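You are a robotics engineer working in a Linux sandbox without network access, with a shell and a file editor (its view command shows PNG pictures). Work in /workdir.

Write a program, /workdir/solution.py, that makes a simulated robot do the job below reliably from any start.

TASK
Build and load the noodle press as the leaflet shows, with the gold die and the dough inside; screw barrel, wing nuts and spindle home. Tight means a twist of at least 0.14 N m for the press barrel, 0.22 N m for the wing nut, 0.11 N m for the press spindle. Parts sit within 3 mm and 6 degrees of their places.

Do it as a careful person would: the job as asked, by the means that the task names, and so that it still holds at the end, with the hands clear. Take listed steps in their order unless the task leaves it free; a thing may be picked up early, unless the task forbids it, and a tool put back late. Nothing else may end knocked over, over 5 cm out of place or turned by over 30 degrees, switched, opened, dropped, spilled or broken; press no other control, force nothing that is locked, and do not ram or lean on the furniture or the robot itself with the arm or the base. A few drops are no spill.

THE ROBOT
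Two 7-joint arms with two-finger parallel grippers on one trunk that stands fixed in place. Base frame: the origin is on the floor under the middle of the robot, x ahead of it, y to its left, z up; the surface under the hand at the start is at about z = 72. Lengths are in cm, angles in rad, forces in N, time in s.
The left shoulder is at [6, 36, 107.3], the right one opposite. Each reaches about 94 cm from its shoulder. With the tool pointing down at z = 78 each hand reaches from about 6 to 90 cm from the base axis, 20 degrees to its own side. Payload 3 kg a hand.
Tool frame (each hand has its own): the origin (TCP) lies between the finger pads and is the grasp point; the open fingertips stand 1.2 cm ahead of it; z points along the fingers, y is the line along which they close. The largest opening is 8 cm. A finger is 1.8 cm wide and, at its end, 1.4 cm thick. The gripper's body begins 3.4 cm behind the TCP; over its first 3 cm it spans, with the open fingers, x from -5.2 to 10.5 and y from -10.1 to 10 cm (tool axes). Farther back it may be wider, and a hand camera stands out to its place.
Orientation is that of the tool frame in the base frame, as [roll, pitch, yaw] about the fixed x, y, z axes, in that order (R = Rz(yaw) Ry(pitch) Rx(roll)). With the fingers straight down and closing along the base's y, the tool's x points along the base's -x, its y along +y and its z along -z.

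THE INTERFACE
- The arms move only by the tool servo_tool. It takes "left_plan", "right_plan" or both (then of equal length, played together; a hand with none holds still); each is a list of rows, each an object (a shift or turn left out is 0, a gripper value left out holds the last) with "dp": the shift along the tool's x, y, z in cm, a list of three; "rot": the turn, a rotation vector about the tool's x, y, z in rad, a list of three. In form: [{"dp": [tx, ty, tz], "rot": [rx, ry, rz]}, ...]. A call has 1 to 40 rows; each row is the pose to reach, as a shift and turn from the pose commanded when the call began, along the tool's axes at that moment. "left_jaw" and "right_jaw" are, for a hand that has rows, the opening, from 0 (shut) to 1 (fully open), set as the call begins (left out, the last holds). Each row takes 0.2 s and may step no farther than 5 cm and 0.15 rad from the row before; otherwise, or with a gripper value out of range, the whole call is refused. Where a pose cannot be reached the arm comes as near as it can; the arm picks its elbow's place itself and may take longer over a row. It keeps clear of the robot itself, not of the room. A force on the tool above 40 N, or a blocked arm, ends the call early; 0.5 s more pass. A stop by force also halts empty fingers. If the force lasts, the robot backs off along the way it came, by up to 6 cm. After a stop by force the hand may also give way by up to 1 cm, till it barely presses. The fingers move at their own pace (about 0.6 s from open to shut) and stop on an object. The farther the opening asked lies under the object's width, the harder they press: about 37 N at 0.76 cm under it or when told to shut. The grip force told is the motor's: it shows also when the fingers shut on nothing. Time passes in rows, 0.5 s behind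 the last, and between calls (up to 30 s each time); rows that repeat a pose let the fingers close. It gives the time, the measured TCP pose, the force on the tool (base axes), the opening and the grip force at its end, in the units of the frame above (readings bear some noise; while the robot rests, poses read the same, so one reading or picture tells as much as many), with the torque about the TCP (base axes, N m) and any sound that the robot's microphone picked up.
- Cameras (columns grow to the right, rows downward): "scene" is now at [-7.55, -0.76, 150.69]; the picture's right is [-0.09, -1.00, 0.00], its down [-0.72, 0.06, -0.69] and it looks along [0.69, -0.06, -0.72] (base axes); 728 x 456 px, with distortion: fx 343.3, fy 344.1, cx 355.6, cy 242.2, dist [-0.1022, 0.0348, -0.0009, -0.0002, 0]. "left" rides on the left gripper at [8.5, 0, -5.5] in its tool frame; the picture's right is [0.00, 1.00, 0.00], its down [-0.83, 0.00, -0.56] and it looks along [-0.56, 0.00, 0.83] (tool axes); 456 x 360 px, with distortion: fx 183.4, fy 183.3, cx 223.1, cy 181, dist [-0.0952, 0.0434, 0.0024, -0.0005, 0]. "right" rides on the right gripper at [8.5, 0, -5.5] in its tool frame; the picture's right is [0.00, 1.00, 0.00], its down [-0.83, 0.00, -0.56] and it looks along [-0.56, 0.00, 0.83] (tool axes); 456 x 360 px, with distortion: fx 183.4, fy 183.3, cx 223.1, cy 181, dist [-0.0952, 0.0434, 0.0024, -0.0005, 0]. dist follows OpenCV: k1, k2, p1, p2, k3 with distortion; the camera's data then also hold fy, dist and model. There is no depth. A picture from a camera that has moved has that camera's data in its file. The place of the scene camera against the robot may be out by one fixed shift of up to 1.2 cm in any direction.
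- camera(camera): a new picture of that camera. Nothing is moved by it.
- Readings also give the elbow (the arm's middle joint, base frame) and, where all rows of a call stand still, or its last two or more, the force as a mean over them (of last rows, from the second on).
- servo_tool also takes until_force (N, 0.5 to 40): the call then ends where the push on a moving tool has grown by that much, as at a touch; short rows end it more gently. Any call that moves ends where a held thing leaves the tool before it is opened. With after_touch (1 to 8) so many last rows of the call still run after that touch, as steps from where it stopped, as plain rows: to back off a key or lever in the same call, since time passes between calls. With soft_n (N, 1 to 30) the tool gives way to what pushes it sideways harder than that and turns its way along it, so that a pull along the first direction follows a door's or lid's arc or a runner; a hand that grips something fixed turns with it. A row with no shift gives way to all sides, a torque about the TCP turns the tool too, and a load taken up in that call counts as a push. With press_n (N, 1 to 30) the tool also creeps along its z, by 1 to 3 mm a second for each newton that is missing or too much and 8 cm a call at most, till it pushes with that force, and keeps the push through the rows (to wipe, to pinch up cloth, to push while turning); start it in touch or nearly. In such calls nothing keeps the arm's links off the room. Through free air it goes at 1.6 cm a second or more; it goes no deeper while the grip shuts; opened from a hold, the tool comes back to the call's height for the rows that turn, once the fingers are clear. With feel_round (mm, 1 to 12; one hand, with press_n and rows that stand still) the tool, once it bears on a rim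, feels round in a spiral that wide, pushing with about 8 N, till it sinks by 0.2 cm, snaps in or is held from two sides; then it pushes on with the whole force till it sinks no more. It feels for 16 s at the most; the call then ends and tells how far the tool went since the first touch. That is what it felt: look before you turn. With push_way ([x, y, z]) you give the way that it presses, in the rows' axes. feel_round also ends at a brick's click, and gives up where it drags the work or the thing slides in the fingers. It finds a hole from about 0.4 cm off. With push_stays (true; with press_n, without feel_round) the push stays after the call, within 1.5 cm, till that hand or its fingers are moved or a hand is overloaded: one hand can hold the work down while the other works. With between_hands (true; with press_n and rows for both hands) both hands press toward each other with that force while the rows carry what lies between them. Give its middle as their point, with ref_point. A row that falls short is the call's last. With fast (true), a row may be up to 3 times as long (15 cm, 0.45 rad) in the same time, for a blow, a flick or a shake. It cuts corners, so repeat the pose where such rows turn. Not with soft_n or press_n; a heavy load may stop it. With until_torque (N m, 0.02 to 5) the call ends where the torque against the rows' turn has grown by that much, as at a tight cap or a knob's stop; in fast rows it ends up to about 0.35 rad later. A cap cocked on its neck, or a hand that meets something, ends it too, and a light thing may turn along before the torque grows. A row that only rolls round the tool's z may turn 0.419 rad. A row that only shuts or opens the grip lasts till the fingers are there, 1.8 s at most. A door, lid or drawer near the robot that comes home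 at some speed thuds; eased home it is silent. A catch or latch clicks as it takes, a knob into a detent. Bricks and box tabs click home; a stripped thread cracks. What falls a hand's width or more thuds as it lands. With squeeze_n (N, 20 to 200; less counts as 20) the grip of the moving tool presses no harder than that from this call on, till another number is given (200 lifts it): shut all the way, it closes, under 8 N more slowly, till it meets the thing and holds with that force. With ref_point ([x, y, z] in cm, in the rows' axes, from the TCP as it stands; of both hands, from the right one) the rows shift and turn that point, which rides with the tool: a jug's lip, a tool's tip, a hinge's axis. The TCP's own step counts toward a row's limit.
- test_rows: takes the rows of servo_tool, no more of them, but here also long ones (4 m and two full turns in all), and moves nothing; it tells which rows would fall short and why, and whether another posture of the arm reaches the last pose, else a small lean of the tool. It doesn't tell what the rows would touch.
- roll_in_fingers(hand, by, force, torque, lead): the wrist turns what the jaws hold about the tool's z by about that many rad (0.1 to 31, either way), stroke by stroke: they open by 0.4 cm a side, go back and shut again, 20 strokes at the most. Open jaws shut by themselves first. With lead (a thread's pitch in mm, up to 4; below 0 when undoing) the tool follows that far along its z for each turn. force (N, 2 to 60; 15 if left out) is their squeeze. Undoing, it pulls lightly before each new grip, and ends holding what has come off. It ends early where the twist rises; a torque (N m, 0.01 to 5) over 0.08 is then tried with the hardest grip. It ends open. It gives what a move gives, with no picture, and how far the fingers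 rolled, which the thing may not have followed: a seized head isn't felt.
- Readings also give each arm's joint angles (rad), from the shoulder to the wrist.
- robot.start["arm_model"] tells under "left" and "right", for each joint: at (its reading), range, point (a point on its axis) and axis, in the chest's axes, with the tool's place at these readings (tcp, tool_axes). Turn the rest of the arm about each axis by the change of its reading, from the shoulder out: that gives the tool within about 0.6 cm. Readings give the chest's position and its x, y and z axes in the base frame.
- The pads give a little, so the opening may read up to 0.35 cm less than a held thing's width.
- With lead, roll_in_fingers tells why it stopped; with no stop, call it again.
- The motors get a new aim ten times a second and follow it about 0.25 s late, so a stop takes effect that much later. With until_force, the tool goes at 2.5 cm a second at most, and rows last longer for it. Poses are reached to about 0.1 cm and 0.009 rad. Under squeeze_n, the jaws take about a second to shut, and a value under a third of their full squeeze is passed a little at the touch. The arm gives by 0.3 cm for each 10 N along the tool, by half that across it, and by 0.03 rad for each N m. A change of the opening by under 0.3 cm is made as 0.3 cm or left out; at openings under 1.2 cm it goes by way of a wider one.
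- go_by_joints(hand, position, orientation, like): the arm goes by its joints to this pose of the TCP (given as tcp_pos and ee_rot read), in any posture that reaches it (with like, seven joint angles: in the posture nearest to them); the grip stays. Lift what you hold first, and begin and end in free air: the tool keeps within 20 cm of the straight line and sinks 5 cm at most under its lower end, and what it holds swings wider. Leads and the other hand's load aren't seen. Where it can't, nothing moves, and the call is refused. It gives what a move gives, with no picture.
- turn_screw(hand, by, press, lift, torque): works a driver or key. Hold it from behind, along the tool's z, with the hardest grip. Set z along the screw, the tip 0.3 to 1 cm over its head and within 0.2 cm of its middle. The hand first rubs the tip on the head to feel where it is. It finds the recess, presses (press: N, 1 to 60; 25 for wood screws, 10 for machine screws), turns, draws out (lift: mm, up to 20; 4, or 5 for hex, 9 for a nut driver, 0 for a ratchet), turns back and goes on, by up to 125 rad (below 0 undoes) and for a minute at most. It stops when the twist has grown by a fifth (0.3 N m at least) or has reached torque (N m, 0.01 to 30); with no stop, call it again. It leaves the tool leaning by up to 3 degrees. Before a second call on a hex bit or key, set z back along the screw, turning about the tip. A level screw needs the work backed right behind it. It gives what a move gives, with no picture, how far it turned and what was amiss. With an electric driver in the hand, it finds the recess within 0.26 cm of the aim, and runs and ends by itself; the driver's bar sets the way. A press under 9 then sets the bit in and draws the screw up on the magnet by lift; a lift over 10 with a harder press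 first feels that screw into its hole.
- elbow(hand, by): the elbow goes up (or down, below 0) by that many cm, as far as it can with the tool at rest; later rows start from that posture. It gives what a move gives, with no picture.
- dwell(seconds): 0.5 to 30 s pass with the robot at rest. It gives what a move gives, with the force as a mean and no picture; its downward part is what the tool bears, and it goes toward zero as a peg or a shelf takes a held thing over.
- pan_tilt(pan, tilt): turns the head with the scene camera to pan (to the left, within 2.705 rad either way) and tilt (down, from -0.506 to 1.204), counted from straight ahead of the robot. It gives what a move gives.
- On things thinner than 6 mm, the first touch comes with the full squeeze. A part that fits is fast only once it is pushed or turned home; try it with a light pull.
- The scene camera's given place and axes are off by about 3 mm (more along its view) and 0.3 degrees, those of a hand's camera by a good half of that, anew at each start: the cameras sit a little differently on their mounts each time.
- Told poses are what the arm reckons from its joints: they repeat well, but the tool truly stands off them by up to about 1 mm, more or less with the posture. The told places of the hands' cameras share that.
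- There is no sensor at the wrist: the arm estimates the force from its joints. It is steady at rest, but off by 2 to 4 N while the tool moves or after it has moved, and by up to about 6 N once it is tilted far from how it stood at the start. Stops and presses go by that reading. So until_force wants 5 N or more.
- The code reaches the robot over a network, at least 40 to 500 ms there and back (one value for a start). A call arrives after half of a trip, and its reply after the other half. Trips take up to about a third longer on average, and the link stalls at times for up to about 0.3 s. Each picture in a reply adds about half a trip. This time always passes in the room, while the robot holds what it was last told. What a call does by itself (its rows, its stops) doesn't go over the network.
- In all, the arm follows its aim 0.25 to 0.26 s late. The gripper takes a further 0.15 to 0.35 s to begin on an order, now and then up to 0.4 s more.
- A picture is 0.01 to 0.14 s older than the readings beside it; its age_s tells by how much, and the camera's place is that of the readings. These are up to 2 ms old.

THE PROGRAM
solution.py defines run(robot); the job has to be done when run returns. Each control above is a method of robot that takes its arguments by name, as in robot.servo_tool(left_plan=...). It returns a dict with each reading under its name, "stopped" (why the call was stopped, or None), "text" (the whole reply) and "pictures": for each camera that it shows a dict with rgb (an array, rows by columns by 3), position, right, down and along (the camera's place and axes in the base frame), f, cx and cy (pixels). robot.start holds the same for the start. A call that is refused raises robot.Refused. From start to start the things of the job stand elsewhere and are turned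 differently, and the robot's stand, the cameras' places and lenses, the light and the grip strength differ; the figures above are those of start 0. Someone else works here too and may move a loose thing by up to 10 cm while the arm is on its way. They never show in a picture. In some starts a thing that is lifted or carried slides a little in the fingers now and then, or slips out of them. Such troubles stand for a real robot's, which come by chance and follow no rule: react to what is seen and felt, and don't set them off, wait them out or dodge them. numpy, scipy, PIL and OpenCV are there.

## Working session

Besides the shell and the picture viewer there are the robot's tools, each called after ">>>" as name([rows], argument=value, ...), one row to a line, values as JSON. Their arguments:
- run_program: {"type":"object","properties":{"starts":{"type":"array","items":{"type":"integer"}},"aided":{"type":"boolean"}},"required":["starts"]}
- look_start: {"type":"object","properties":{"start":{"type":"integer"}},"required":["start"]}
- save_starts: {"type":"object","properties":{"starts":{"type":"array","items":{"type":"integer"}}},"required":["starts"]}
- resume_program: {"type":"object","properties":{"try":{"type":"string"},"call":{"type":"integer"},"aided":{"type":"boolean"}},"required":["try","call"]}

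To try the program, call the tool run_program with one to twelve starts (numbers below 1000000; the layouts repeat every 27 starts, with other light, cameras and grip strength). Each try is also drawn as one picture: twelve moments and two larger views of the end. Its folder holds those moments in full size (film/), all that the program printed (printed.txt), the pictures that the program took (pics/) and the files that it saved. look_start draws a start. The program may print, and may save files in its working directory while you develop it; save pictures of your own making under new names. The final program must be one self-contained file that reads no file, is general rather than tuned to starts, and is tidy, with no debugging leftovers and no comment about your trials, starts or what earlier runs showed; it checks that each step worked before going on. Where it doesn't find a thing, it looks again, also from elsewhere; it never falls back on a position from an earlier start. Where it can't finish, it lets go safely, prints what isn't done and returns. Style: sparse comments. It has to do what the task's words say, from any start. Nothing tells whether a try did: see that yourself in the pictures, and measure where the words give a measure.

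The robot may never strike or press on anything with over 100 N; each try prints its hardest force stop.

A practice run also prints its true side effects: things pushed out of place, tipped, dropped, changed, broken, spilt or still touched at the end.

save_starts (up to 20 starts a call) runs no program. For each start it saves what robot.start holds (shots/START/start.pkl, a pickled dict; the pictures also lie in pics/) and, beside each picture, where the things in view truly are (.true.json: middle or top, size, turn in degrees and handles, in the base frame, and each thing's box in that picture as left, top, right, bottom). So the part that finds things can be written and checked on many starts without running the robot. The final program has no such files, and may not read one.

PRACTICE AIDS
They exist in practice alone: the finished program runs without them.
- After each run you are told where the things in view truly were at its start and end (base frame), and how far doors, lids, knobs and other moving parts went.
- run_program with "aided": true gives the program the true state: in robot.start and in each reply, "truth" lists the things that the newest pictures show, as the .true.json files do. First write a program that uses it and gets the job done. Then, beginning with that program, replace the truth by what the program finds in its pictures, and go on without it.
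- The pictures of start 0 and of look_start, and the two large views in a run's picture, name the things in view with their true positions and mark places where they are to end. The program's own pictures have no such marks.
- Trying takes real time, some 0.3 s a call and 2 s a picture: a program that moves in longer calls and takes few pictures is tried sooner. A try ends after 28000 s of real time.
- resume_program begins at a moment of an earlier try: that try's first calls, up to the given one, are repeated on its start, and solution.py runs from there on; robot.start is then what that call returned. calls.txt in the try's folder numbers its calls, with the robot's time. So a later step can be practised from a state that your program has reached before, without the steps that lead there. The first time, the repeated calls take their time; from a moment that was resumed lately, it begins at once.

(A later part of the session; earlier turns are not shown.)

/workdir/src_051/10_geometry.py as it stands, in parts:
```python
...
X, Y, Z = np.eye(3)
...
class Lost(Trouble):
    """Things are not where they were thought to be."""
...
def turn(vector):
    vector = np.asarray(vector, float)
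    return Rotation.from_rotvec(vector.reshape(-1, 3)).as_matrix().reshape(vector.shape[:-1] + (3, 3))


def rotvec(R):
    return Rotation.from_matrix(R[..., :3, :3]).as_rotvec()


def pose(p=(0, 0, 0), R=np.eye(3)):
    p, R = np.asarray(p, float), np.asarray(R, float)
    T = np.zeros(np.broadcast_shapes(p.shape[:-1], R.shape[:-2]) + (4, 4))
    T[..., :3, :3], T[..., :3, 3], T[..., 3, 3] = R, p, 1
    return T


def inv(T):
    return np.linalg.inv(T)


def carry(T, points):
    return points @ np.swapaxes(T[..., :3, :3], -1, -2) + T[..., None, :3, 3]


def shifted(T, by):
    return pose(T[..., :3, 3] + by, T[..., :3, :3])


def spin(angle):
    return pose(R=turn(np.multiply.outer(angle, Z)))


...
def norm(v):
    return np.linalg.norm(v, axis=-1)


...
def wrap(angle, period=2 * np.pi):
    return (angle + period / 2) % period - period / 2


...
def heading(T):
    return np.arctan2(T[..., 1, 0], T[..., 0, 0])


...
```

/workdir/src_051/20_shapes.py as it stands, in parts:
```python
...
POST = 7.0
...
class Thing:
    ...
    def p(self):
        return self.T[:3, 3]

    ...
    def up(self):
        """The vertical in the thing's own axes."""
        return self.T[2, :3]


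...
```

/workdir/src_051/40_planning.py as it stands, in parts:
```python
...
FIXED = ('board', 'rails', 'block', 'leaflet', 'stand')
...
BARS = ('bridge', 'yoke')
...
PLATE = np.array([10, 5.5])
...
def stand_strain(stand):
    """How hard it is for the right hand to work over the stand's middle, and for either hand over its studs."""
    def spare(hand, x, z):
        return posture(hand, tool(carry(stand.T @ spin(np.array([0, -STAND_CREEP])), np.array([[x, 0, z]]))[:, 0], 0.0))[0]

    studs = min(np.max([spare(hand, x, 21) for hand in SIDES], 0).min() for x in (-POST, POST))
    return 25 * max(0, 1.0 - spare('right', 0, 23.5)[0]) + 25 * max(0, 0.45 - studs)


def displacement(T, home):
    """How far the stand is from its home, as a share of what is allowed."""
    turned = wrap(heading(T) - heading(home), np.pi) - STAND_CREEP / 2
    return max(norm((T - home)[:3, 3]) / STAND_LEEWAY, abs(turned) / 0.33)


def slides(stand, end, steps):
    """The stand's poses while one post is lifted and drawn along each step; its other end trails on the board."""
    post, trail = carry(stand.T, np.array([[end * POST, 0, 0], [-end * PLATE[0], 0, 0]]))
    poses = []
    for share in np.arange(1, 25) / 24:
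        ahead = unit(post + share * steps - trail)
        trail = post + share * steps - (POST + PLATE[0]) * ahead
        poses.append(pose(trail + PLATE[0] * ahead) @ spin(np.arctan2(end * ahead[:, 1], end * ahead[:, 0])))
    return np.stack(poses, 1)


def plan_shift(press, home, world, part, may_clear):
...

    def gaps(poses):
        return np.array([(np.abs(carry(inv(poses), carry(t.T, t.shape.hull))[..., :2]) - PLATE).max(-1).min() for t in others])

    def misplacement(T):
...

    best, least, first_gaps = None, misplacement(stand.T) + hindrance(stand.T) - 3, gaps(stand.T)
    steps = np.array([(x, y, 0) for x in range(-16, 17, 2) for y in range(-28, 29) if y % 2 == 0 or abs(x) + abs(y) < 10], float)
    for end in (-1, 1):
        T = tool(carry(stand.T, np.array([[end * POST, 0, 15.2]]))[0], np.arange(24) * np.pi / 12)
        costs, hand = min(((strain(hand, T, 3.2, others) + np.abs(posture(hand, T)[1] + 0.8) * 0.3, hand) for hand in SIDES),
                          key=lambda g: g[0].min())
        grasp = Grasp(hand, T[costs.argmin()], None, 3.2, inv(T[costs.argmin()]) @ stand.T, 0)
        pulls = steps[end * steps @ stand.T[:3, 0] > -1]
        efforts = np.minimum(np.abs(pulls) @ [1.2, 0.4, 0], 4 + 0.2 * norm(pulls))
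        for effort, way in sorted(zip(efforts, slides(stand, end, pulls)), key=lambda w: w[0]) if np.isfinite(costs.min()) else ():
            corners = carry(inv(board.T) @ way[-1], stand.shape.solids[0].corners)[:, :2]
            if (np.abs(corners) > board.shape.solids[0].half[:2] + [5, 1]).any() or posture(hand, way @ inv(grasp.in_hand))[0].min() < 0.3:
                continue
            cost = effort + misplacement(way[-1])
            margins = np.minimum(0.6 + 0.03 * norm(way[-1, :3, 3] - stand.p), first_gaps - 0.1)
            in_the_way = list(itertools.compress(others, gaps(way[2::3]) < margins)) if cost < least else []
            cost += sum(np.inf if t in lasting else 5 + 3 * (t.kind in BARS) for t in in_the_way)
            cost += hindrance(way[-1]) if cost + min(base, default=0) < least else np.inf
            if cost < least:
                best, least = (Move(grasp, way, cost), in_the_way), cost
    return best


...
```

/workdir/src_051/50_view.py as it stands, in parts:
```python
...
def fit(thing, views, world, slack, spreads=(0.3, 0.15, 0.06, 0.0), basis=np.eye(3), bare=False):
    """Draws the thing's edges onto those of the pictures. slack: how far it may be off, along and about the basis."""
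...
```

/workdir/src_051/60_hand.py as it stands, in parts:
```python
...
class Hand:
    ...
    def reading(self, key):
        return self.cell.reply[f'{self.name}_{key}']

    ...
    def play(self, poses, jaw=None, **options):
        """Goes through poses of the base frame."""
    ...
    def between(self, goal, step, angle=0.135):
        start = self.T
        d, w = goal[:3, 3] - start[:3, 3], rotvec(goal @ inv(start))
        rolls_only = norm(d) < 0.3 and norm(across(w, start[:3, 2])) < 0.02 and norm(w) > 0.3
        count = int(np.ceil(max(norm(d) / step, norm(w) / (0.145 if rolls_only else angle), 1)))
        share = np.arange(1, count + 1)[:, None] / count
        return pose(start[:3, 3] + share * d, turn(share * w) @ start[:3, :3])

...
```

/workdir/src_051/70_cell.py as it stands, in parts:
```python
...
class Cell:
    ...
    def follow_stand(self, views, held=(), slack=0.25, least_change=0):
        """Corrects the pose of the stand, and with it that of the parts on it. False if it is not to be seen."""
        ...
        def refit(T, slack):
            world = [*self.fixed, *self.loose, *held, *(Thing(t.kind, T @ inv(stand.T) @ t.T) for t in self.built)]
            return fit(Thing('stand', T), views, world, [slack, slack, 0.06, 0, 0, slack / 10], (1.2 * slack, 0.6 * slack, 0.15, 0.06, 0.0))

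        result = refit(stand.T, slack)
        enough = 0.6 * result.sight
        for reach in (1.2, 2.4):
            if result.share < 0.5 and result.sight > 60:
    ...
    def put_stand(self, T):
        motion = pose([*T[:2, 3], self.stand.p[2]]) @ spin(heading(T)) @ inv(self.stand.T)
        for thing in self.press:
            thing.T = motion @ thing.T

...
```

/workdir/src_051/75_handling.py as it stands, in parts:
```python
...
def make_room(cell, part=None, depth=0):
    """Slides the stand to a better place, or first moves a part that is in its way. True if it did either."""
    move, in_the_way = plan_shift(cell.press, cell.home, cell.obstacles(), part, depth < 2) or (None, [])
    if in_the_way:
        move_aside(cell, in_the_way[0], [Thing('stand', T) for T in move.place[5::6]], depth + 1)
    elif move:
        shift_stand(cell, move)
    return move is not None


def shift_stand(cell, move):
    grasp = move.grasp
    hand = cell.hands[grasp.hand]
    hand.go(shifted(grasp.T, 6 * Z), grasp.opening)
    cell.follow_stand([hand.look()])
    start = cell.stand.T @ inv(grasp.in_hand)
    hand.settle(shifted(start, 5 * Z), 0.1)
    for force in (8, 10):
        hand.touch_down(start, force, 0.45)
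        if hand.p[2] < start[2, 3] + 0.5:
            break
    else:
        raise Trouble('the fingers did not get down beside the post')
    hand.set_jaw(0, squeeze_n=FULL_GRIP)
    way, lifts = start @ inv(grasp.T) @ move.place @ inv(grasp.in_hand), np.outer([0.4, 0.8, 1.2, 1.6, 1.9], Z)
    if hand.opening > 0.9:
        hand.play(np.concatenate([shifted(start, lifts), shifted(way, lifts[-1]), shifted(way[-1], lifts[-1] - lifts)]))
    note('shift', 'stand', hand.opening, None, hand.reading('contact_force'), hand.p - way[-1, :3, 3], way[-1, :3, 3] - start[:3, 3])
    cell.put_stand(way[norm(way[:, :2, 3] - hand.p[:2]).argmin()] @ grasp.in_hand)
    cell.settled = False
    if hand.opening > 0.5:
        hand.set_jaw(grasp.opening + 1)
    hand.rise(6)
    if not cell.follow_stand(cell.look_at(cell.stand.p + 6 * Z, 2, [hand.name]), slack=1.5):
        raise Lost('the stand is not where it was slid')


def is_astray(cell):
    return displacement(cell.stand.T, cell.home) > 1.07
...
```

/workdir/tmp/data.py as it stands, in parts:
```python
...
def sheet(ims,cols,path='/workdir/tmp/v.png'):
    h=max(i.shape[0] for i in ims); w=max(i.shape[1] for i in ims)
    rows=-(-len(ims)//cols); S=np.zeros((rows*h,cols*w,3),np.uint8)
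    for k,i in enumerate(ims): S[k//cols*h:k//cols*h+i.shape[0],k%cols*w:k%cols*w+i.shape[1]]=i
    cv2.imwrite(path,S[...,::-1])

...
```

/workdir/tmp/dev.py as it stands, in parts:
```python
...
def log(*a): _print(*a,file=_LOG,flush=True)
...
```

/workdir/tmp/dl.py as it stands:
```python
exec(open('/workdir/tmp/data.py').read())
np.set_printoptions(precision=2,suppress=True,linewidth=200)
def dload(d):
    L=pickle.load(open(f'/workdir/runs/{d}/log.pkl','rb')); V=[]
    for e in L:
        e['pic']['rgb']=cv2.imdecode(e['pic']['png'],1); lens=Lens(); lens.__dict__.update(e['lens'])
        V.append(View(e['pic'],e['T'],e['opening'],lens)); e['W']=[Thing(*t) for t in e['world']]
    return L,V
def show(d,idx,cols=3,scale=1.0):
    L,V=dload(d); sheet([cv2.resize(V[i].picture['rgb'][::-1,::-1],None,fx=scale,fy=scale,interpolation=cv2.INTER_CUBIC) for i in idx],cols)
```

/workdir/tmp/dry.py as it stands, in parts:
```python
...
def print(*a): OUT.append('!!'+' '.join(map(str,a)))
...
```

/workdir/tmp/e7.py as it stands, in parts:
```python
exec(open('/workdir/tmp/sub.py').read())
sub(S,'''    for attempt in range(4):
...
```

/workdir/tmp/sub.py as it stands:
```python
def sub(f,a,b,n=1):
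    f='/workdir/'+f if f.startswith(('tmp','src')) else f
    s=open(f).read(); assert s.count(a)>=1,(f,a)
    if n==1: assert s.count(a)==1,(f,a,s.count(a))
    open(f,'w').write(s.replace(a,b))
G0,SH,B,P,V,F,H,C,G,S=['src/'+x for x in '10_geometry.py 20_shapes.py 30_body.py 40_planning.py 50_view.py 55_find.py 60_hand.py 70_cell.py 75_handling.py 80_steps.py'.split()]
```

```bash
cd /workdir; cat > tmp/t33.py <<'E'
exec(open('/workdir/tmp/dl.py').read())
import re,glob
for d in sorted(glob.glob('runs/05[1-9]_*')):
    ls=open(d+'/log.txt').read().split('\n')
    for i,l in enumerate(ls):
        if ' shift stand' not in l: continue
        def st(l):
            m=re.search(r'stand stand [\d.]+ \[(.*?)\] t\d+ y(\S+) ERR \[(.*?)\] t(\d+) y(\S+)',l); p=np.array(m[1].split(),float); e=np.array(m[3].split(),float)
            return p,np.radians(float(m[2])),e,int(m[4]),float(m[5])
        a=st(next(x for x in ls[i::-1] if 'stand stand' in x)); b=st(next(x for x in ls[i:] if 'stand stand' in x))
        br=re.findall(r'\[(.*?)\]',l); step=np.array(br[2].split(),float); F=br[0]; he=np.array(br[1].split(),float)
        S=Thing('stand',pose(a[0])@spin(a[1])); out=[]
        for end in(-1,1):
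            if end*step@S.T[:3,0]>-1.3:
                T=slides(S,end,step[None])[0,-1]; e=inv(T)@pose([*(b[0][:2]-b[2]),72.6])@spin(np.radians(b[4]))
                out.append('end%d loc step %s err along %.1f across %.1f yaw %.1f (turn %.0f)'%(end,(step@S.T[:3,:3]*end)[:2].round(1),e[0,3]*end,e[1,3]*end,np.degrees(heading(e)),np.degrees(wrap(heading(T)-a[1]))))
        print(d[9:],'t%d'%b[3],'he',he,*out,sep=' | ')
E
python3 tmp/t33.py
```

```text
start54 | t3 | he | [ 0.3  -0.45  1.17] | end1 loc step [ 2. -2.] err along 0.8 across 0.3 yaw 2.5 (turn -6)
start56 | t0 | he | [ 0.04 -0.28  0.39] | end1 loc step [9. 0.] err along 0.6 across -0.6 yaw 5.1 (turn 0)
start56 | t0 | he | [-0.14  0.35  0.46] | end-1 loc step [ 8.  -0.7] err along 0.9 across -0.3 yaw 4.6 (turn -2)
start58 | t0 | he | [ 0.22 -0.34  0.34] | end1 loc step [6. 2.] err along 0.6 across -0.3 yaw 5.4 (turn 6)
start58 | t0 | he | [-0.09  0.65  0.59] | end-1 loc step [6.3 0.8] err along 0.8 across -0.5 yaw 3.4 (turn 2)
start59 | t0 | he | [ 0.1  -0.44  0.47] | end-1 loc step [ 0. 10.] err along -2.0 across 1.6 yaw -59.6 (turn 32) | end1 loc step [ -0. -10.] err along 0.5 across -0.0 yaw 4.0 (turn -32)
start59 | t8 | he | [ 0.49 -0.31  2.09] | end-1 loc step [ 0.2 -6.7] err along -2.1 across -1.0 yaw 51.4 (turn -22) | end1 loc step [-0.2  6.7] err along 1.2 across -0.3 yaw 7.5 (turn 22)
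start59 | t0 | he | [-0.05  0.74  0.42] | end-1 loc step [2.  0.2] err along 1.1 across -0.2 yaw 2.0 (turn 1)
start59 | t0 | he | [-0.02  0.47  0.13] | end-1 loc step [ 1.  -0.1] err along 0.7 across -0.2 yaw 1.1 (turn -0) | end1 loc step [-1.   0.1] err along -0.7 across 0.2 yaw 0.7 (turn 0)
start61 | t0 | he | [ 0.07 -0.49  0.43] | end1 loc step [ 24. -12.] err along 0.7 across -0.3 yaw 4.7 (turn -21)
start61 | t0 | he | [0.08 0.47 0.67] | end-1 loc step [24.7  0.8] err along 0.6 across -0.4 yaw 3.5 (turn 1)
start65 | t0 | he | [ 0.06 -0.16  0.45] | end1 loc step [  4. -12.] err along 0.6 across -0.4 yaw 5.6 (turn -33)
start65 | t3 | he | [0.37 0.43 0.89] | end-1 loc step [6.2 1.1] err along 0.7 across 0.8 yaw -5.4 (turn 3)
start65 | t0 | he | [ 0.34 -0.69  0.86] | end-1 loc step [ 0.7 -8.9] err along -2.9 across -2.7 yaw 62.2 (turn -28) | end1 loc step [-0.7  8.9] err along 2.4 across -0.0 yaw 4.8 (turn 29)
start75 | t0 | he | [ 0.17 -0.31  0.35] | end1 loc step [24. -8.] err along 0.7 across -0.3 yaw 5.2 (turn -14)
start75 | t0 | he | [-0.03  0.17  0.37] | end-1 loc step [24.3 -0.3] err along 0.3 across -0.5 yaw 4.5 (turn -0)
start78 | t0 | he | [ 0.02 -0.37  0.51] | end1 loc step [18. -6.] err along 0.7 across -0.6 yaw 6.3 (turn -12)
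start78 | t0 | he | [0.08 0.19 0.5 ] | end-1 loc step [16.4 -2.2] err along 0.9 across -0.5 yaw 4.1 (turn -5)
```

```bash
cd /workdir; cat > tmp/t34.py <<'E'
exec(open('/workdir/tmp/dl.py').read())
ims=[]
for d,idx in (('051_start54',[11,12]),('051_start65',[14,15]),('051_start59',[14,15])):
    L,V=dload(d); ims+=[V[i].picture['rgb'][::-1,::-1] for i in idx]
    print(d,[(t['name'],t['centre'],t['tilt']) for t in L[idx[1]]['truth']+L[idx[0]]['truth'] if t['name'] in('piston','wing nut','press stand','round-hole die')])
sheet([ims[i] for i in (0,2,4,1,3,5)],3)
E
python3 tmp/t34.py
```

```text
051_start54 [('round-hole die', [64.3, -8.1, 73.1], 0), ('piston', [75.2, -12.4, 74.1], 1), ('wing nut', [65.2, 14.3, 73.4], 90), ('wing nut', [56.5, 16.1, 72.8], 90), ('press stand', [76.4, -0.8, 82.3], 3), ('round-hole die', [64.3, -8.1, 73.1], 0), ('piston', [75.2, -12.4, 74.1], 1), ('wing nut', [65.2, 14.3, 73.4], 90), ('wing nut', [56.5, 16.1, 72.8], 90), ('press stand', [76.4, -0.8, 82.3], 3)]
051_start65 [('round-hole die', [63.1, 5.7, 73.1], 0), ('piston', [75.5, -20.8, 74.1], 0), ('wing nut', [69.3, 11.7, 73.4], 90), ('wing nut', [82.1, -19.6, 73.4], 90), ('press stand', [70.8, -1.6, 82.2], 3), ('round-hole die', [63.1, 5.7, 73.1], 0), ('piston', [75.5, -20.8, 74.1], 0), ('wing nut', [69.3, 11.7, 73.4], 90), ('wing nut', [82.1, -19.6, 73.4], 90), ('press stand', [70.8, -1.6, 82.2], 3)]
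051_start59 [('round-hole die', [87.3, 13.6, 73.1], 0), ('piston', [70.8, -24.7, 74.1], 0), ('wing nut', [66.7, 0.1, 73.4], 90), ('wing nut', [76.1, 15.0, 73.4], 90), ('press stand', [74.0, -12.9, 83.0], 8), ('round-hole die', [87.3, 13.6, 73.1], 0), ('piston', [70.8, -24.7, 74.1], 0), ('wing nut', [66.7, 0.1, 73.4], 90), ('wing nut', [76.1, 15.0, 73.4], 90), ('press stand', [74.0, -12.9, 83.0], 8)]
```

View /workdir/tmp/v.png

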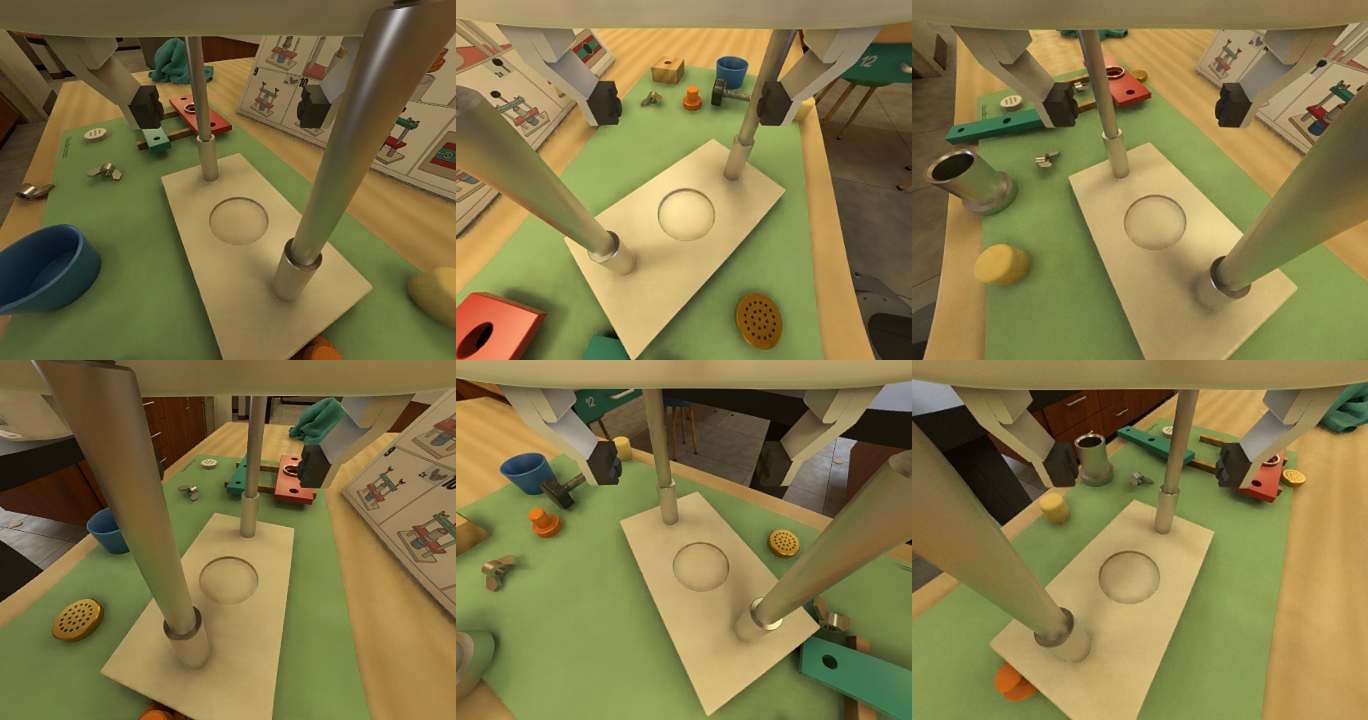

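```bash
cd /workdir; cat > tmp/e8.py <<'E'
exec(open('/workdir/tmp/sub.py').read())
sub(P,'''    return 25 * max(0, 1.0 - spare('right', 0, 23.5)[0]) + 25 * max(0, 0.45 - studs)
''','''    return 25 * max(0, 1.0 - spare('right', 0, 23.5)[0]) + 25 * max(0, 0.45 - studs) + 200 * is_propped(stand.T)


def is_propped(T):
    return T[2, 2] < np.cos(0.025)


def tipped(T, end, angle):
    """The stand's pose with this end raised."""
    edge = pose([-end * PLATE[0], 0, 0])
    return T @ edge @ pose(R=turn(np.multiply.outer(-end * angle, Y))) @ inv(edge)
''')
sub(P,'''def slides(stand, end, steps):
    """The stand's poses while one post is lifted and drawn along each step; its other end trails on the board."""
    post, trail = carry(stand.T, np.array([[end * POST, 0, 0], [-end * PLATE[0], 0, 0]]))
''','''def slides(start, end, steps):
    """The stand's poses while one post is lifted and drawn along each step; its other end trails on the board."""
    post, trail = carry(start, np.array([[end * POST, 0, 0], [-end * PLATE[0], 0, 0]]))
''')
sub(P,'''    def gaps(poses):
        return np.array([(np.abs(carry(inv(poses), carry(t.T, t.shape.hull))[..., :2]) - PLATE).max(-1).min() for t in others])
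''','''    def gaps(poses, half=PLATE):
        return np.array([(np.abs(carry(inv(poses), carry(t.T, t.shape.hull))[..., :2]) - half).max(-1).min() for t in others])
''')
sub(P,'''        pulls = steps[end * steps @ stand.T[:3, 0] > -1]
        efforts = np.minimum(np.abs(pulls) @ [1.2, 0.4, 0], 4 + 0.2 * norm(pulls))
        for effort, way in sorted(zip(efforts, slides(stand, end, pulls)), key=lambda w: w[0]) if np.isfinite(costs.min()) else ():
''','''        if end * stand.up[0] > 0.02 or not np.isfinite(costs.min()):
            continue
        pulls = steps[end * steps @ stand.T[:3, 0] > (3.5 if is_propped(stand.T) else -1)]
        efforts = np.minimum(np.abs(pulls) @ [1.2, 0.4, 0], 4 + 0.2 * norm(pulls))
        for effort, way in sorted(zip(efforts, slides(levelled(stand.T, home), end, pulls)), key=lambda w: w[0]):
''')
sub(P,'''            margins = np.minimum(0.6 + 0.03 * norm(way[-1, :3, 3] - stand.p), first_gaps - 0.1)
            in_the_way = list(itertools.compress(others, gaps(way[2::3]) < margins)) if cost < least else []
            cost += sum(np.inf if t in lasting else 5 + 3 * (t.kind in BARS) for t in in_the_way)
''','''            if cost >= least:
                continue
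            margin = 1.2 + 0.02 * norm(way[-1, :3, 3] - stand.p) + 1.5 * norm(rotvec(way[-1] @ inv(stand.T)))
            passed = gaps(way[2::3]) < np.minimum(margin, first_gaps - 0.1)
            under_the_end = gaps(way[-1] @ pose(end * POST * X), PLATE - [POST, 0]) < margin
            in_the_way = list(itertools.compress(others, passed | under_the_end))
            cost += sum(np.inf if t in lasting else 5 + 3 * (t.kind in BARS) for t in in_the_way)
''')
sub(P,'''def displacement(T, home):''','''def levelled(T, home):
    return pose([*T[:2, 3], home[2, 3]]) @ spin(heading(T))


def displacement(T, home):''')
sub(C,'''            return fit(Thing('stand', T), views, world, [slack, slack, 0.06, 0, 0, slack / 10], (1.2 * slack, 0.6 * slack, 0.15, 0.06, 0.0))

        result = refit(stand.T, slack)
        enough = 0.6 * result.sight
''','''            give = 0.02 * is_propped(T)
            return fit(Thing('stand', T), views, world, [slack, slack, 0.06 + 10 * give, give, give, slack / 10],
                       (1.2 * slack, 0.6 * slack, 0.15, 0.06, 0.0))

        result = refit(stand.T, slack)
        enough = 0.6 * result.sight
        if not self.settled and result.sight > 60:  # it may have come down on something
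            flat = levelled(result.thing.T, self.home)
            starts = [flat, *(tipped(flat, end, angle) for end in (-1, 1) for angle in (0.05, 0.1, 0.15))]
            result = max([result] + [refit(T, 0.6) for T in starts], key=lambda f: f.share - 0.07 * is_propped(f.thing.T))
''')
sub(C,'''        motion = pose([*T[:2, 3], self.stand.p[2]]) @ spin(heading(T)) @ inv(self.stand.T)
''','''        motion = (T if is_propped(T) else levelled(T, self.home)) @ inv(self.stand.T)
''')
sub(G,'''    way, lifts = start @ inv(grasp.T) @ move.place @ inv(grasp.in_hand), np.outer([0.4, 0.8, 1.2, 1.6, 1.9], Z)
    if hand.opening > 0.9:
        hand.play(np.concatenate([shifted(start, lifts), shifted(way, lifts[-1]), shifted(way[-1], lifts[-1] - lifts)]))
    note('shift', 'stand', hand.opening, None, hand.reading('contact_force'), hand.p - way[-1, :3, 3], way[-1, :3, 3] - start[:3, 3])
    cell.put_stand(way[norm(way[:, :2, 3] - hand.p[:2]).argmin()] @ grasp.in_hand)
    cell.settled = False
''','''    was_propped, way = is_propped(cell.stand.T), start @ inv(grasp.T) @ move.place
    way = way[np.r_[[0] * 5, 0:len(way), [-1] * 5]]
    raised = np.minimum(np.r_[1:len(way) + 1], np.r_[len(way) - 1:-1:-1]).clip(0, 5) / 5
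    rows = shifted(tipped(way, np.sign(inv(grasp.in_hand)[0, 3]), 0.09 * raised), np.outer(0.4 * raised, Z)) @ inv(grasp.in_hand)
    if hand.opening > 0.9:
        hand.play(np.concatenate([hand.between(rows[0], 0.5, 0.04), rows[1:]]))
    note('shift', 'stand', hand.opening, None, hand.reading('contact_force'), hand.p - rows[-1, :3, 3], rows[-1, :3, 3] - start[:3, 3])
    cell.put_stand(levelled(way[norm(rows[:, :3, 3] - hand.p).argmin()], cell.home))
    cell.settled = False
''')
sub(G,'''        raise Lost('the stand is not where it was slid')
''','''        raise Lost('the stand is not where it was slid')
    if was_propped or is_propped(cell.stand.T):
        raise Lost('the stand came down on something')
''')
sub(P,'''    poses = []
    for share in np.arange(1, 25) / 24:''','''    poses = []
    for share in np.arange(25) / 24:''')
sub(P,'gaps(way[2::3])','gaps(way[3::3])')
sub(G,'move.place[5::6]','move.place[6::6]')
sub(G,'[[0] * 5, 0:len(way), [-1] * 5]','[[0] * 4, 0:len(way), [-1] * 5]')
E
python3 tmp/e8.py; cat > tmp/t35.py <<'E'
exec(open('/workdir/tmp/dl.py').read())
import glob,re
def note(tag,kind,value,thing=None,*more): print('   ',tag,'%.2f'%value,thing.p,'t%.1f y%.1f'%(np.degrees(np.arccos(thing.T[2,2].clip(-1,1))),np.degrees(heading(thing.T))),*more,end=' ')
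class R: start={}
for d in sorted(glob.glob('runs/051_*')):
    ls=open(d+'/log.txt').read().split('\n'); L=None
    for i,l in enumerate(ls):
        if ' shift stand' not in l: continue
        if L is None: L,V=dload(d[5:])
        k=int(re.search(r' v(\d+) ',next(x for x in ls[i:] if 'stand stand' in x))[1])
        c=Cell(R); W=L[k]['W']; c.fixed=[t for t in W if t.kind in FIXED[:4]]; c.stand=[t for t in W if t.kind=='stand'][0]; c.loose=[t for t in W if t.kind not in FIXED]; c.home=c.stand.T.copy(); c.settled=False
        print(d[9:],k,end=' '); c.follow_stand(V[k-1:k+1],slack=1.5); t=[t for t in L[k]['truth'] if t['name']=='press stand'][0]
        print('est top',carry(c.stand.T,9.1*Z[None])[0],'true',t['centre'],t['tilt'],t['yaw'])
E
python3 tmp/t35.py
```

```text
start54 12     stand 0.68 [76.37 -1.25 73.21] t3.5 y-93.2 636.5402291044019 est top [76.4  -0.69 82.29] true [76.4, -0.8, 82.3] 3 -93.0
start56 16     stand 0.63 [ 76.86 -12.73  72.7 ] t0.0 y-84.7 685.0364287196984 est top [ 76.86 -12.73  81.7 ] true [76.9, -12.7, 81.7] 0 -85.0
start56 21     stand 0.63 [76.86 -3.9  72.7 ] t0.0 y-82.2 727.0370252842404 est top [76.86 -3.9  81.7 ] true [76.9, -3.8, 81.7] 0 -82.0
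start58 10     stand 0.61 [ 78.64 -14.69  72.65] t0.0 y-78.9 678.8720939077022 est top [ 78.64 -14.69  81.7 ] true [78.6, -14.7, 81.7] 0 -79.0
start58 15     stand 0.59 [77.25 -7.87 72.66] t0.0 y-73.4 735.902564681561 est top [77.25 -7.87 81.7 ] true [77.2, -7.8, 81.7] 0 -73.0
start59 10     stand 0.68 [70.96 -9.55 72.66] t0.0 y-118.7 691.0942404082598 est top [70.96 -9.55 81.7 ] true [71.0, -9.5, 81.7] 0 -118.0
start59 15     stand 0.70 [ 74.01 -14.29  74.06] t8.3 y-89.3 622.5713167354695 est top [ 74.01 -12.98  83.07] true [74.0, -12.9, 83.0] 8 -89.0
start59 37     stand 0.70 [ 73.97 -11.3   72.62] t0.0 y-87.2 681.6828858831053 est top [ 73.97 -11.3   81.7 ] true [74.0, -11.2, 81.7] 0 -87.0
start59 40     stand 0.66 [74.   -9.71 72.6 ] t0.0 y-86.5 688.682159204635 est top [74.   -9.71 81.7 ] true [74.1, -9.6, 81.7] 0 -86.0
start61 14     stand 0.68 [ 67.48 -32.97  72.67] t0.0 y-105.8 686.6624886578019 est top [ 67.48 -32.97  81.7 ] true [67.5, -33.0, 81.7] 0 -106.0
start61 26     stand 0.64 [74.17 -8.45 72.66] t0.0 y-100.8 689.8703803179537 est top [74.17 -8.45 81.7 ] true [74.2, -8.5, 81.7] 0 -101.0
start65 10     stand 0.67 [68.81 -8.36 72.68] t0.0 y-118.6 697.2546648440325 est top [68.81 -8.36 81.7 ] true [68.8, -8.4, 81.7] 0 -118.0
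start65 15     stand 0.66 [71.   -1.18 73.1 ] t3.0 y-121.3 638.8394918611397 est top [70.74 -1.57 82.18] true [70.8, -1.6, 82.2] 3 -121.0
start65 26     stand 0.60 [75.58 -6.34 72.74] t0.8 y-87.5 610.2833289993788 est top [75.58 -6.34 81.7 ] true [75.5, -6.5, 81.7] 0 -87.0
start75 17     stand 0.62 [ 70.69 -27.62  72.55] t0.0 y-98.8 694.467327394723 est top [ 70.69 -27.62  81.7 ] true [70.7, -27.7, 81.7] 0 -99.0
start75 24     stand 0.70 [75.29 -3.36 72.47] t0.0 y-95.1 727.8217367619188 est top [75.29 -3.36 81.7 ] true [75.3, -3.4, 81.7] 0 -95.0
start78 12     stand 0.62 [ 72.55 -27.02  72.64] t0.0 y-96.7 683.5084471642343 est top [ 72.55 -27.02  81.7 ] true [72.4, -26.9, 81.7] 0 -96.0
start78 17     stand 0.62 [ 76.71 -10.39  72.6 ] t0.0 y-97.0 727.7571635340338 est top [ 76.71 -10.39  81.7 ] true [76.6, -10.2, 81.7] 0 -97.0
```

```bash
cd /workdir; F='stroke\|more screw\|survey\|again\|out of reach\|elbow\|look \|held \|stand stand\|sweep'; grep -v "$F" runs/051_start59/log.txt | sed -n '28,200p' | cut -c1-190
```

```text
 408 #171 v49 move cup 0.75 [ 72.27 -35.79  74.4 ] t0 right hold((0, 0, 0), 5.5, 'seat') False
 415 #174 v49 grip cup 5.57 19.00 [-0.01 -0.01  0.06]
 426 #180 v50 lower cup 0.07 [74.17 -9.7  75.47] t0 [0.9, 0.0, 0.3]
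 429 #183 v51 seated cup 0.88 [74.19 -9.69 75.48] t0 ERR [-0.01 -0.09  0.08] t0 [0.02 0.01 0.08]
== bridge at call 183
 441 #188 v53 both bridge 1.01 [81.96 13.46 74.61] t0 y-89.8 ERR [-0.04 -0.04  0.01] t0 y-90 1.08 0.93
 441 #188 v53 move bridge 25.49 [81.96 13.46 74.61] t0 y-89.8 left hold((2.5, 0, 0), 5.8, '') [ 63.08 -26.58  74.17]
 449 #191 v53 grip bridge 5.79 23.90 [ 0.06 -0.08 -0.  ]
 473 #202 v55 both bridge 0.99 [ 63.07 -24.    74.48] t7 y-89.6 ERR [-0.03 -0.1  -0.02] t7 y-89 1.04 0.97
 473 #202 v55 move bridge 4.03 [ 63.07 -24.    74.48] t7 y-89.6 right hold((0, 0, 0), 5.8, '') [ 74.79 -28.41  74.  ]
 482 #205 v55 grip bridge 5.79 23.60 [-0.02 -0.   -0.01]
 499 #217 v58 both bridge 1.02 [ 74.83 -28.44  75.15] t12 y-150.5 ERR [ 0.03 -0.04 -0.05] t12 y-150 1.04 1.04
 499 #217 v58 move bridge 3.18 [ 74.83 -28.44  75.15] t12 y-150.5 right hold((0, 0, 0), 5.8, '') [ 74.79 -28.41  74.04]
 507 #220 v58 grip bridge 5.79 23.80 [0.01 0.02 0.07]
 522 #232 v61 both bridge 1.02 [ 74.84 -28.41  75.1 ] t12 y-150.3 ERR [-0.06 -0.11  0.  ] t11 y-150 1.03 1.05
 522 #232 v61 move bridge 3.15 [ 74.84 -28.41  75.1 ] t12 y-150.3 right hold((0, 0, 0), 5.8, '') [ 74.79 -28.41  74.03]
 530 #235 v61 grip bridge 5.79 24.30 [ 0.03 -0.05  0.  ]
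 545 #247 v64 both bridge 1.02 [ 74.87 -28.36  75.05] t11 y-150.1 ERR [-0.03 -0.06 -0.05] t11 y-150 1.04 1.04
 545 #247 v64 move bridge 3.11 [ 74.87 -28.36  75.05] t11 y-150.1 right hold((0, 0, 0), 5.8, '') [ 74.79 -28.41  74.03]
 553 #250 v64 grip bridge 5.79 24.40 [-0.02 -0.   -0.01]
 568 #262 v67 both bridge 1.01 [ 74.84 -28.45  75.  ] t11 y-150.3 ERR [ 0.04 -0.05 -0.1 ] t11 y-150 1.02 1.05
 568 #262 v67 move bridge 3.08 [ 74.84 -28.45  75.  ] t11 y-150.3 right hold((0, 0, 0), 5.8, '') [ 74.79 -28.41  74.03]
 577 #265 v67 grip bridge 5.79 24.00 [-0.04  0.02  0.01]
 591 #277 v70 both bridge 1.02 [ 74.88 -28.41  75.03] t11 y-150.4 ERR [-0.02 -0.11  0.03] t11 y-150 1.05 1.03
 591 #277 v70 move bridge 0.00 [ 74.88 -28.41  75.03] t11 y-150.4 right hold((0, -2.03, 0), 1.75, 'seat') False
 599 #280 v70 grip bridge 1.82 23.70 [ 0.   -0.03  0.  ]
 613 #287 v71 lower bridge 4.34 [74.18 -9.74 84.35] t0 y-87.0 [2.2, 2.9, -4.2]
 621 #288 v71 felt bridge 1.02 [74.17 -9.75 81.04] t1 y-87.0 [-0.02  0.03  1.02] [2.1, 1.2, -3.2]
 622 #289 v71 lower bridge 1.00 [74.17 -9.75 81.02] t1 y-86.9 [1.2, 0.4, -1.5]
 628 #290 v71 felt bridge 0.01 [74.15 -9.73 80.03] t3 y-86.5 [-0.02  0.03  0.01] [1.9, 0.0, -2.3]
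 631 #293 v72 seated bridge 0.87 [74.17 -9.76 79.95] t0 y-86.9 ERR [-0.03 -0.06 -0.05] t0 y-87 [-0.01  0.   -0.05]
== die at call 293
 641 #296 v72 unwind left 0.00 [2.857, -1.428, -1.969, 1.028, -1.552, 0.986, -2.332]
 652 #302 v74 both die 1.01 [87.29 13.59 73.1 ] t0 ERR [-0.01 -0.01  0.  ] t0 1.03 0.98
 652 #302 v74 move die 8.11 [87.29 13.59 73.1 ] t0 left hold((0, 0, 0), 3.6, 'seat') [ 63.07 -18.28  74.19]
 659 #305 v74 grip die 3.49 23.80 [-0.01 -0.02  0.03]
!! die: the die slipped in the fingers
 666 #310 v75 lost die 1.02 [73.12 13.78 73.1 ] t0 ERR [ 0.02 -0.02  0.  ] t0 [np.float64(1.018170424667215)]
== die at call 310
 677 #317 v77 both die 0.98 [73.05 13.87 73.1 ] t0 ERR [-0.05  0.07  0.  ] t0 1.02 0.93
 677 #317 v77 move die 12.12 [73.05 13.87 73.1 ] t0 left hold((0, 0, 0), 3.6, 'seat') [61.72  4.91 74.19]
 684 #320 v77 grip die 3.49 23.60 [0.05 0.01 0.01]
 704 #331 v79 both die 1.01 [61.77  4.76 73.1 ] t0 ERR [-0.03 -0.14  0.  ] t0 1.05 0.98
 704 #331 v79 move die 1.50 [61.77  4.76 73.1 ] t0 right hold((0, 0, 0), 3.6, 'seat') False
 711 #334 v79 grip die 3.49 23.70 [ 0.    0.03 -0.05]
 722 #341 v80 lower die 0.35 [74.15 -9.79 81.05] t0 [-0.7, 0.4, 2.3]
 727 #342 v80 felt die 0.38 [74.05 -9.82 81.08] t1 [-0.14 -0.1   0.38] [0.8, 1.6, 0.5]
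 730 #345 v81 seated die 0.96 [74.05 -9.68 80.81] t0 ERR [-0.05 -0.08  0.11] t0 [-0.14  0.03  0.11]
== barrel at call 345
 735 #349 v83 both barrel 0.90 [59.72 -1.45 75.5 ] t0 ERR [ 0.02 -0.05  0.  ] t0 0.90 0.89
 735 #349 v83 move barrel 2.25 [59.72 -1.45 75.5 ] t0 right hold((0, 0, 0), 4.0, 'seat') False
 743 #352 v83 grip barrel 4.03 23.80 [-0.02  0.04 -0.  ]
 754 #359 v84 lower barrel 0.53 [74.23 -9.74 83.63] t0 [-0.9, 2.2, 4.2]
 833 #401 v85 seated barrel 0.65 [74.2  -9.95 83.23] t0 ERR [ 0.1  -0.05  0.13] t0 [0.05 0.03 0.13]
== dough at call 401
 840 #406 v87 both dough 0.81 [ 60.72 -10.92  74.2 ] t0 ERR [ 0.02 -0.02  0.  ] t0 0.90 0.71
 840 #406 v87 move dough 0.00 [ 60.72 -10.92  74.2 ] t0 right hold((0, 0, 0), 2.78, 'seat') False
 852 #413 v87 pinch dough 2.95 2.91 0.60 0.80 0.60
 852 #413 v87 grip dough 2.91 0.60 [ 0.04 -0.01  0.02]
 862 #420 v89 lower dough 3.72 [74.08 -9.93 86.52] t0 [0.7, 0.4, -0.4]
 864 #423 v90 bore dough 0.13 8
== piston at call 423
 882 #440 v98 board board 1.06 [72.94 -8.15 72.6 ] t0 ERR [-0.06 -0.15 -1.1 ] t0
 906 #445 v100 both piston 0.86 [ 68.04 -32.13  74.1 ] t0 ERR [ 0.04 -0.03  0.  ] t0 0.89 0.82
 906 #445 v100 move piston 2.25 [ 68.04 -32.13  74.1 ] t0 right hold((0, 0, 0), 1.68, 'seat') False
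 913 #448 v100 grip piston 1.70 24.10 [-0.04 -0.05 -0.02]
 924 #454 v101 lower piston 0.28 [74.08 -9.93 86.18] t0 [0.6, 0.6, -1.9]
 926 #457 v102 seated piston 0.52 [74.17 -9.93 85.85] t0 ERR [ 0.07 -0.03 -0.05] t0 [ 0.07  0.04 -0.05]
== yoke at call 457
 934 #461 v104 both yoke 0.99 [63.14 10.23 73.74] t6 y-19.2 ERR [ 0.04 -0.07  0.04] t6 y-19 1.02 1.01
 934 #461 v104 move yoke 3.34 [63.14 10.23 73.74] t6 y-19.2 right hold((0, 0, 0), 3.0, 'seat') [64.32  3.47 74.  ]
 942 #464 v104 grip yoke 2.98 24.20 [ 0.04  0.03 -0.03]
 957 #474 v106 both yoke 1.05 [64.31  3.41 73.18] t0 y-90.0 ERR [ 0.01 -0.09 -0.02] t0 y90 1.07 1.04
 957 #474 v106 move yoke 0.00 [64.31  3.41 73.18] t0 y-90.0 right hold((0, 0, 0), 3.0, 'seat') False
 965 #477 v106 grip yoke 2.98 23.90 [-0.03 -0.04  0.03]
 976 #485 v108 lower yoke 0.03 [74.09 -9.95 88.83] t0 y87.3 [-0.8, 0.7, 2.5]
 979 #488 v109 seated yoke 1.01 [74.06 -9.91 88.86] t0 y87.6 ERR [-0.04 -0.11  0.06] t0 y88 [-0.06  0.08  0.06]
== nut at call 488
 990 #493 v111 both nut 0.82 [76.08 15.01 73.42] t90 ERR [-0.02  0.01  0.02] t90 y86 0.85 0.80
 990 #493 v111 move nut 6.12 [76.08 15.01 73.42] t90 left hold((0, 0, -0.25), 1.56, '') [64.08  9.16 73.92]
1002 #496 v111 grip nut 1.50 24.30 [-0.04 -0.05  0.02]
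1017 #506 v113 both nut 0.76 [64.24  9.48 73.42] t90 ERR [-0.06 -0.02  0.02] t90 y116 0.70 0.81
1017 #506 v113 move nut 17.07 [64.24  9.48 73.42] t90 left hold((0, 0, 0.75), 3.7, 'tip') [62.68  9.73 74.76]
1025 #509 v113 grip nut 3.65 24.60 [-0.05  0.05  0.05]
1045 #519 v115 both nut 0.65 [62.77  9.44 73.65] t0 ERR [ 0.07 -0.06  0.05] t0 y19 0.67 0.70
1045 #519 v115 move nut 0.00 [62.77  9.44 73.65] t0 right hold((0, 0, 0), 3.8, 'seat') False
1052 #522 v115 grip nut 3.74 23.60 [ 0.05 -0.02  0.01]
   > ['heard: thud']
!! nut: the nut slipped in the fingers
1059 #527 v116 lost nut 0.62 [63.14  9.61 73.65] t0 ERR [-0.06 -0.09  0.05] t0 y18 [np.float64(0.6207591332444603)]
== nut at call 527
1063 #531 v118 both nut 0.66 [63.18  9.6  73.65] t0 ERR [-0.02 -0.1   0.05] t0 y18 0.69 0.70
1063 #531 v118 move nut 0.00 [63.18  9.6  73.65] t0 right hold((0, 0, 0), 3.8, 'seat') False
1071 #534 v118 grip nut 3.74 24.10 [-0.05 -0.02 -0.02]
1082 #540 v119 lower nut 0.85 [74.48 -3.   91.3 ] t0 [3.9, 1.8, 0.0]
   > stop: stopped in row 11 (right hand): the torque grew by the amount asked; the commanded pose is now the measured one
1171 #574 v120 seated nut 0.63 [74.27 -2.9  90.51] t0 ERR [-0.03  0.    0.11] t0 y-9 [-0.05  0.1   0.06]
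== nut at call 574
1178 #578 v122 both nut 0.82 [ 62.12 -28.68  73.42] t90 ERR [-0.08 -0.08  0.02] t90 y55 0.85 0.79
1178 #578 v122 move nut 16.30 [ 62.12 -28.68  73.42] t90 right hold((0, 0, 0.75), 3.7, 'tip') [ 62.72 -28.87  74.76]
1187 #581 v122 grip nut 3.58 23.50 [0.01 0.02 0.03]
!! nut: the nut slipped in the fingers
1191 #585 v123 lost nut 0.68 [ 60.27 -27.34  73.65] t0 ERR [-0.03 -0.04  0.05] t0 y-35 [np.float64(0.6824919195905421)]
== nut at call 585
1198 #589 v125 both nut 0.68 [ 60.28 -27.37  73.65] t0 ERR [-0.02 -0.07  0.05] t0 y-35 0.70 0.72
1198 #589 v125 move nut 0.00 [ 60.28 -27.37  73.65] t0 right hold((0, 0, 0), 3.8, 'seat') False
1206 #592 v125 grip nut 3.74 24.00 [ 0.05 -0.03 -0.01]
1217 #599 v126 lower nut 1.57 [ 73.75 -17.07  92.02] t0 [0.3, 0.2, 0.0]
1223 #600 v126 felt nut 0.83 [ 73.91 -16.88  91.28] t0 [0.18 0.11 0.83] [-0.2, -0.6, -0.2]
   > stop: stopped in row 11 (right hand): the torque grew by the amount asked; the commanded pose is now the measured one
1316 #636 v127 seated nut 0.64 [ 73.64 -16.93  90.53] t0 ERR [-0.06 -0.03  0.13] t0 y-9 [-0.01  0.08  0.08]
== spindle at call 636
1322 #640 v129 both spindle 0.18 [ 84.8  -45.11  73.93] t90 ERR [-6.1   0.69 -0.07] t90 y-66 0.61 -0.17
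1330 #645 v131 doubt spindle -0.05 [ 89.44 -45.69  73.93] t90 ERR [-5.06  0.61  0.53] t74 y-65
1335 #649 v133 closely spindle 0.67 [ 94.46 -46.31  73.4 ] t73 ERR [-0.04 -0.01  0.  ] t74 y-65
1353 #655 v135 both spindle 0.45 [ 94.49 -46.45  73.4 ] t73 ERR [-0.01 -0.15  0.  ] t74 y-65 0.60 0.51
1353 #655 v135 move spindle 6.03 [ 94.49 -46.45  73.4 ] t73 right hold((0, 0, 2.45), 4.2, 'tip') [ 82.45 -34.01  79.08]
1361 #658 v135 grip spindle 4.45 24.00 [-0.02 -0.   -0.09]
1368 #662 v136 block block 0.76 [ 82.59 -34.09  72.56] t0 118.79
1372 #665 v136 lower spindle 2.68 [ 82.64 -34.11  78.58] t0 [-1.6, 1.0, 1.2]
1379 #666 v136 felt spindle 0.09 [ 82.53 -33.84  75.99] t1 [-0.03  0.25  0.09] [0.7, 0.9, 1.7]
1386 #672 v138 both spindle 0.53 [ 82.65 -34.16  75.82] t3 ERR [ 0.15 -0.16 -0.08] t0 y28 0.10 0.33
1386 #672 v138 move spindle 0.00 [ 82.65 -34.16  75.82] t3 right hold((0, 0, 2.35), 4.2, 'seat') False
1394 #675 v138 grip spindle 3.87 24.10 [-0.04  0.    0.04]
1413 #684 v139 lower spindle 0.71 [ 73.94 -10.02  91.31] t0 [0.5, 0.9, -0.2]
   > stop: stopped in row 5 (right hand): the torque grew by the amount asked; the commanded pose is now the measured one
   > stop: stopped in row 5 (right hand): the torque grew by the amount asked; the commanded pose is now the measured one
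1497 #723 v140 seated spindle 0.67 [ 74.04 -10.    90.6 ] t0 ERR [ 0.04 -0.1   0.  ] t0 y-34 [0.01 0.06 0.  ]
!! The press is built and loaded.
```

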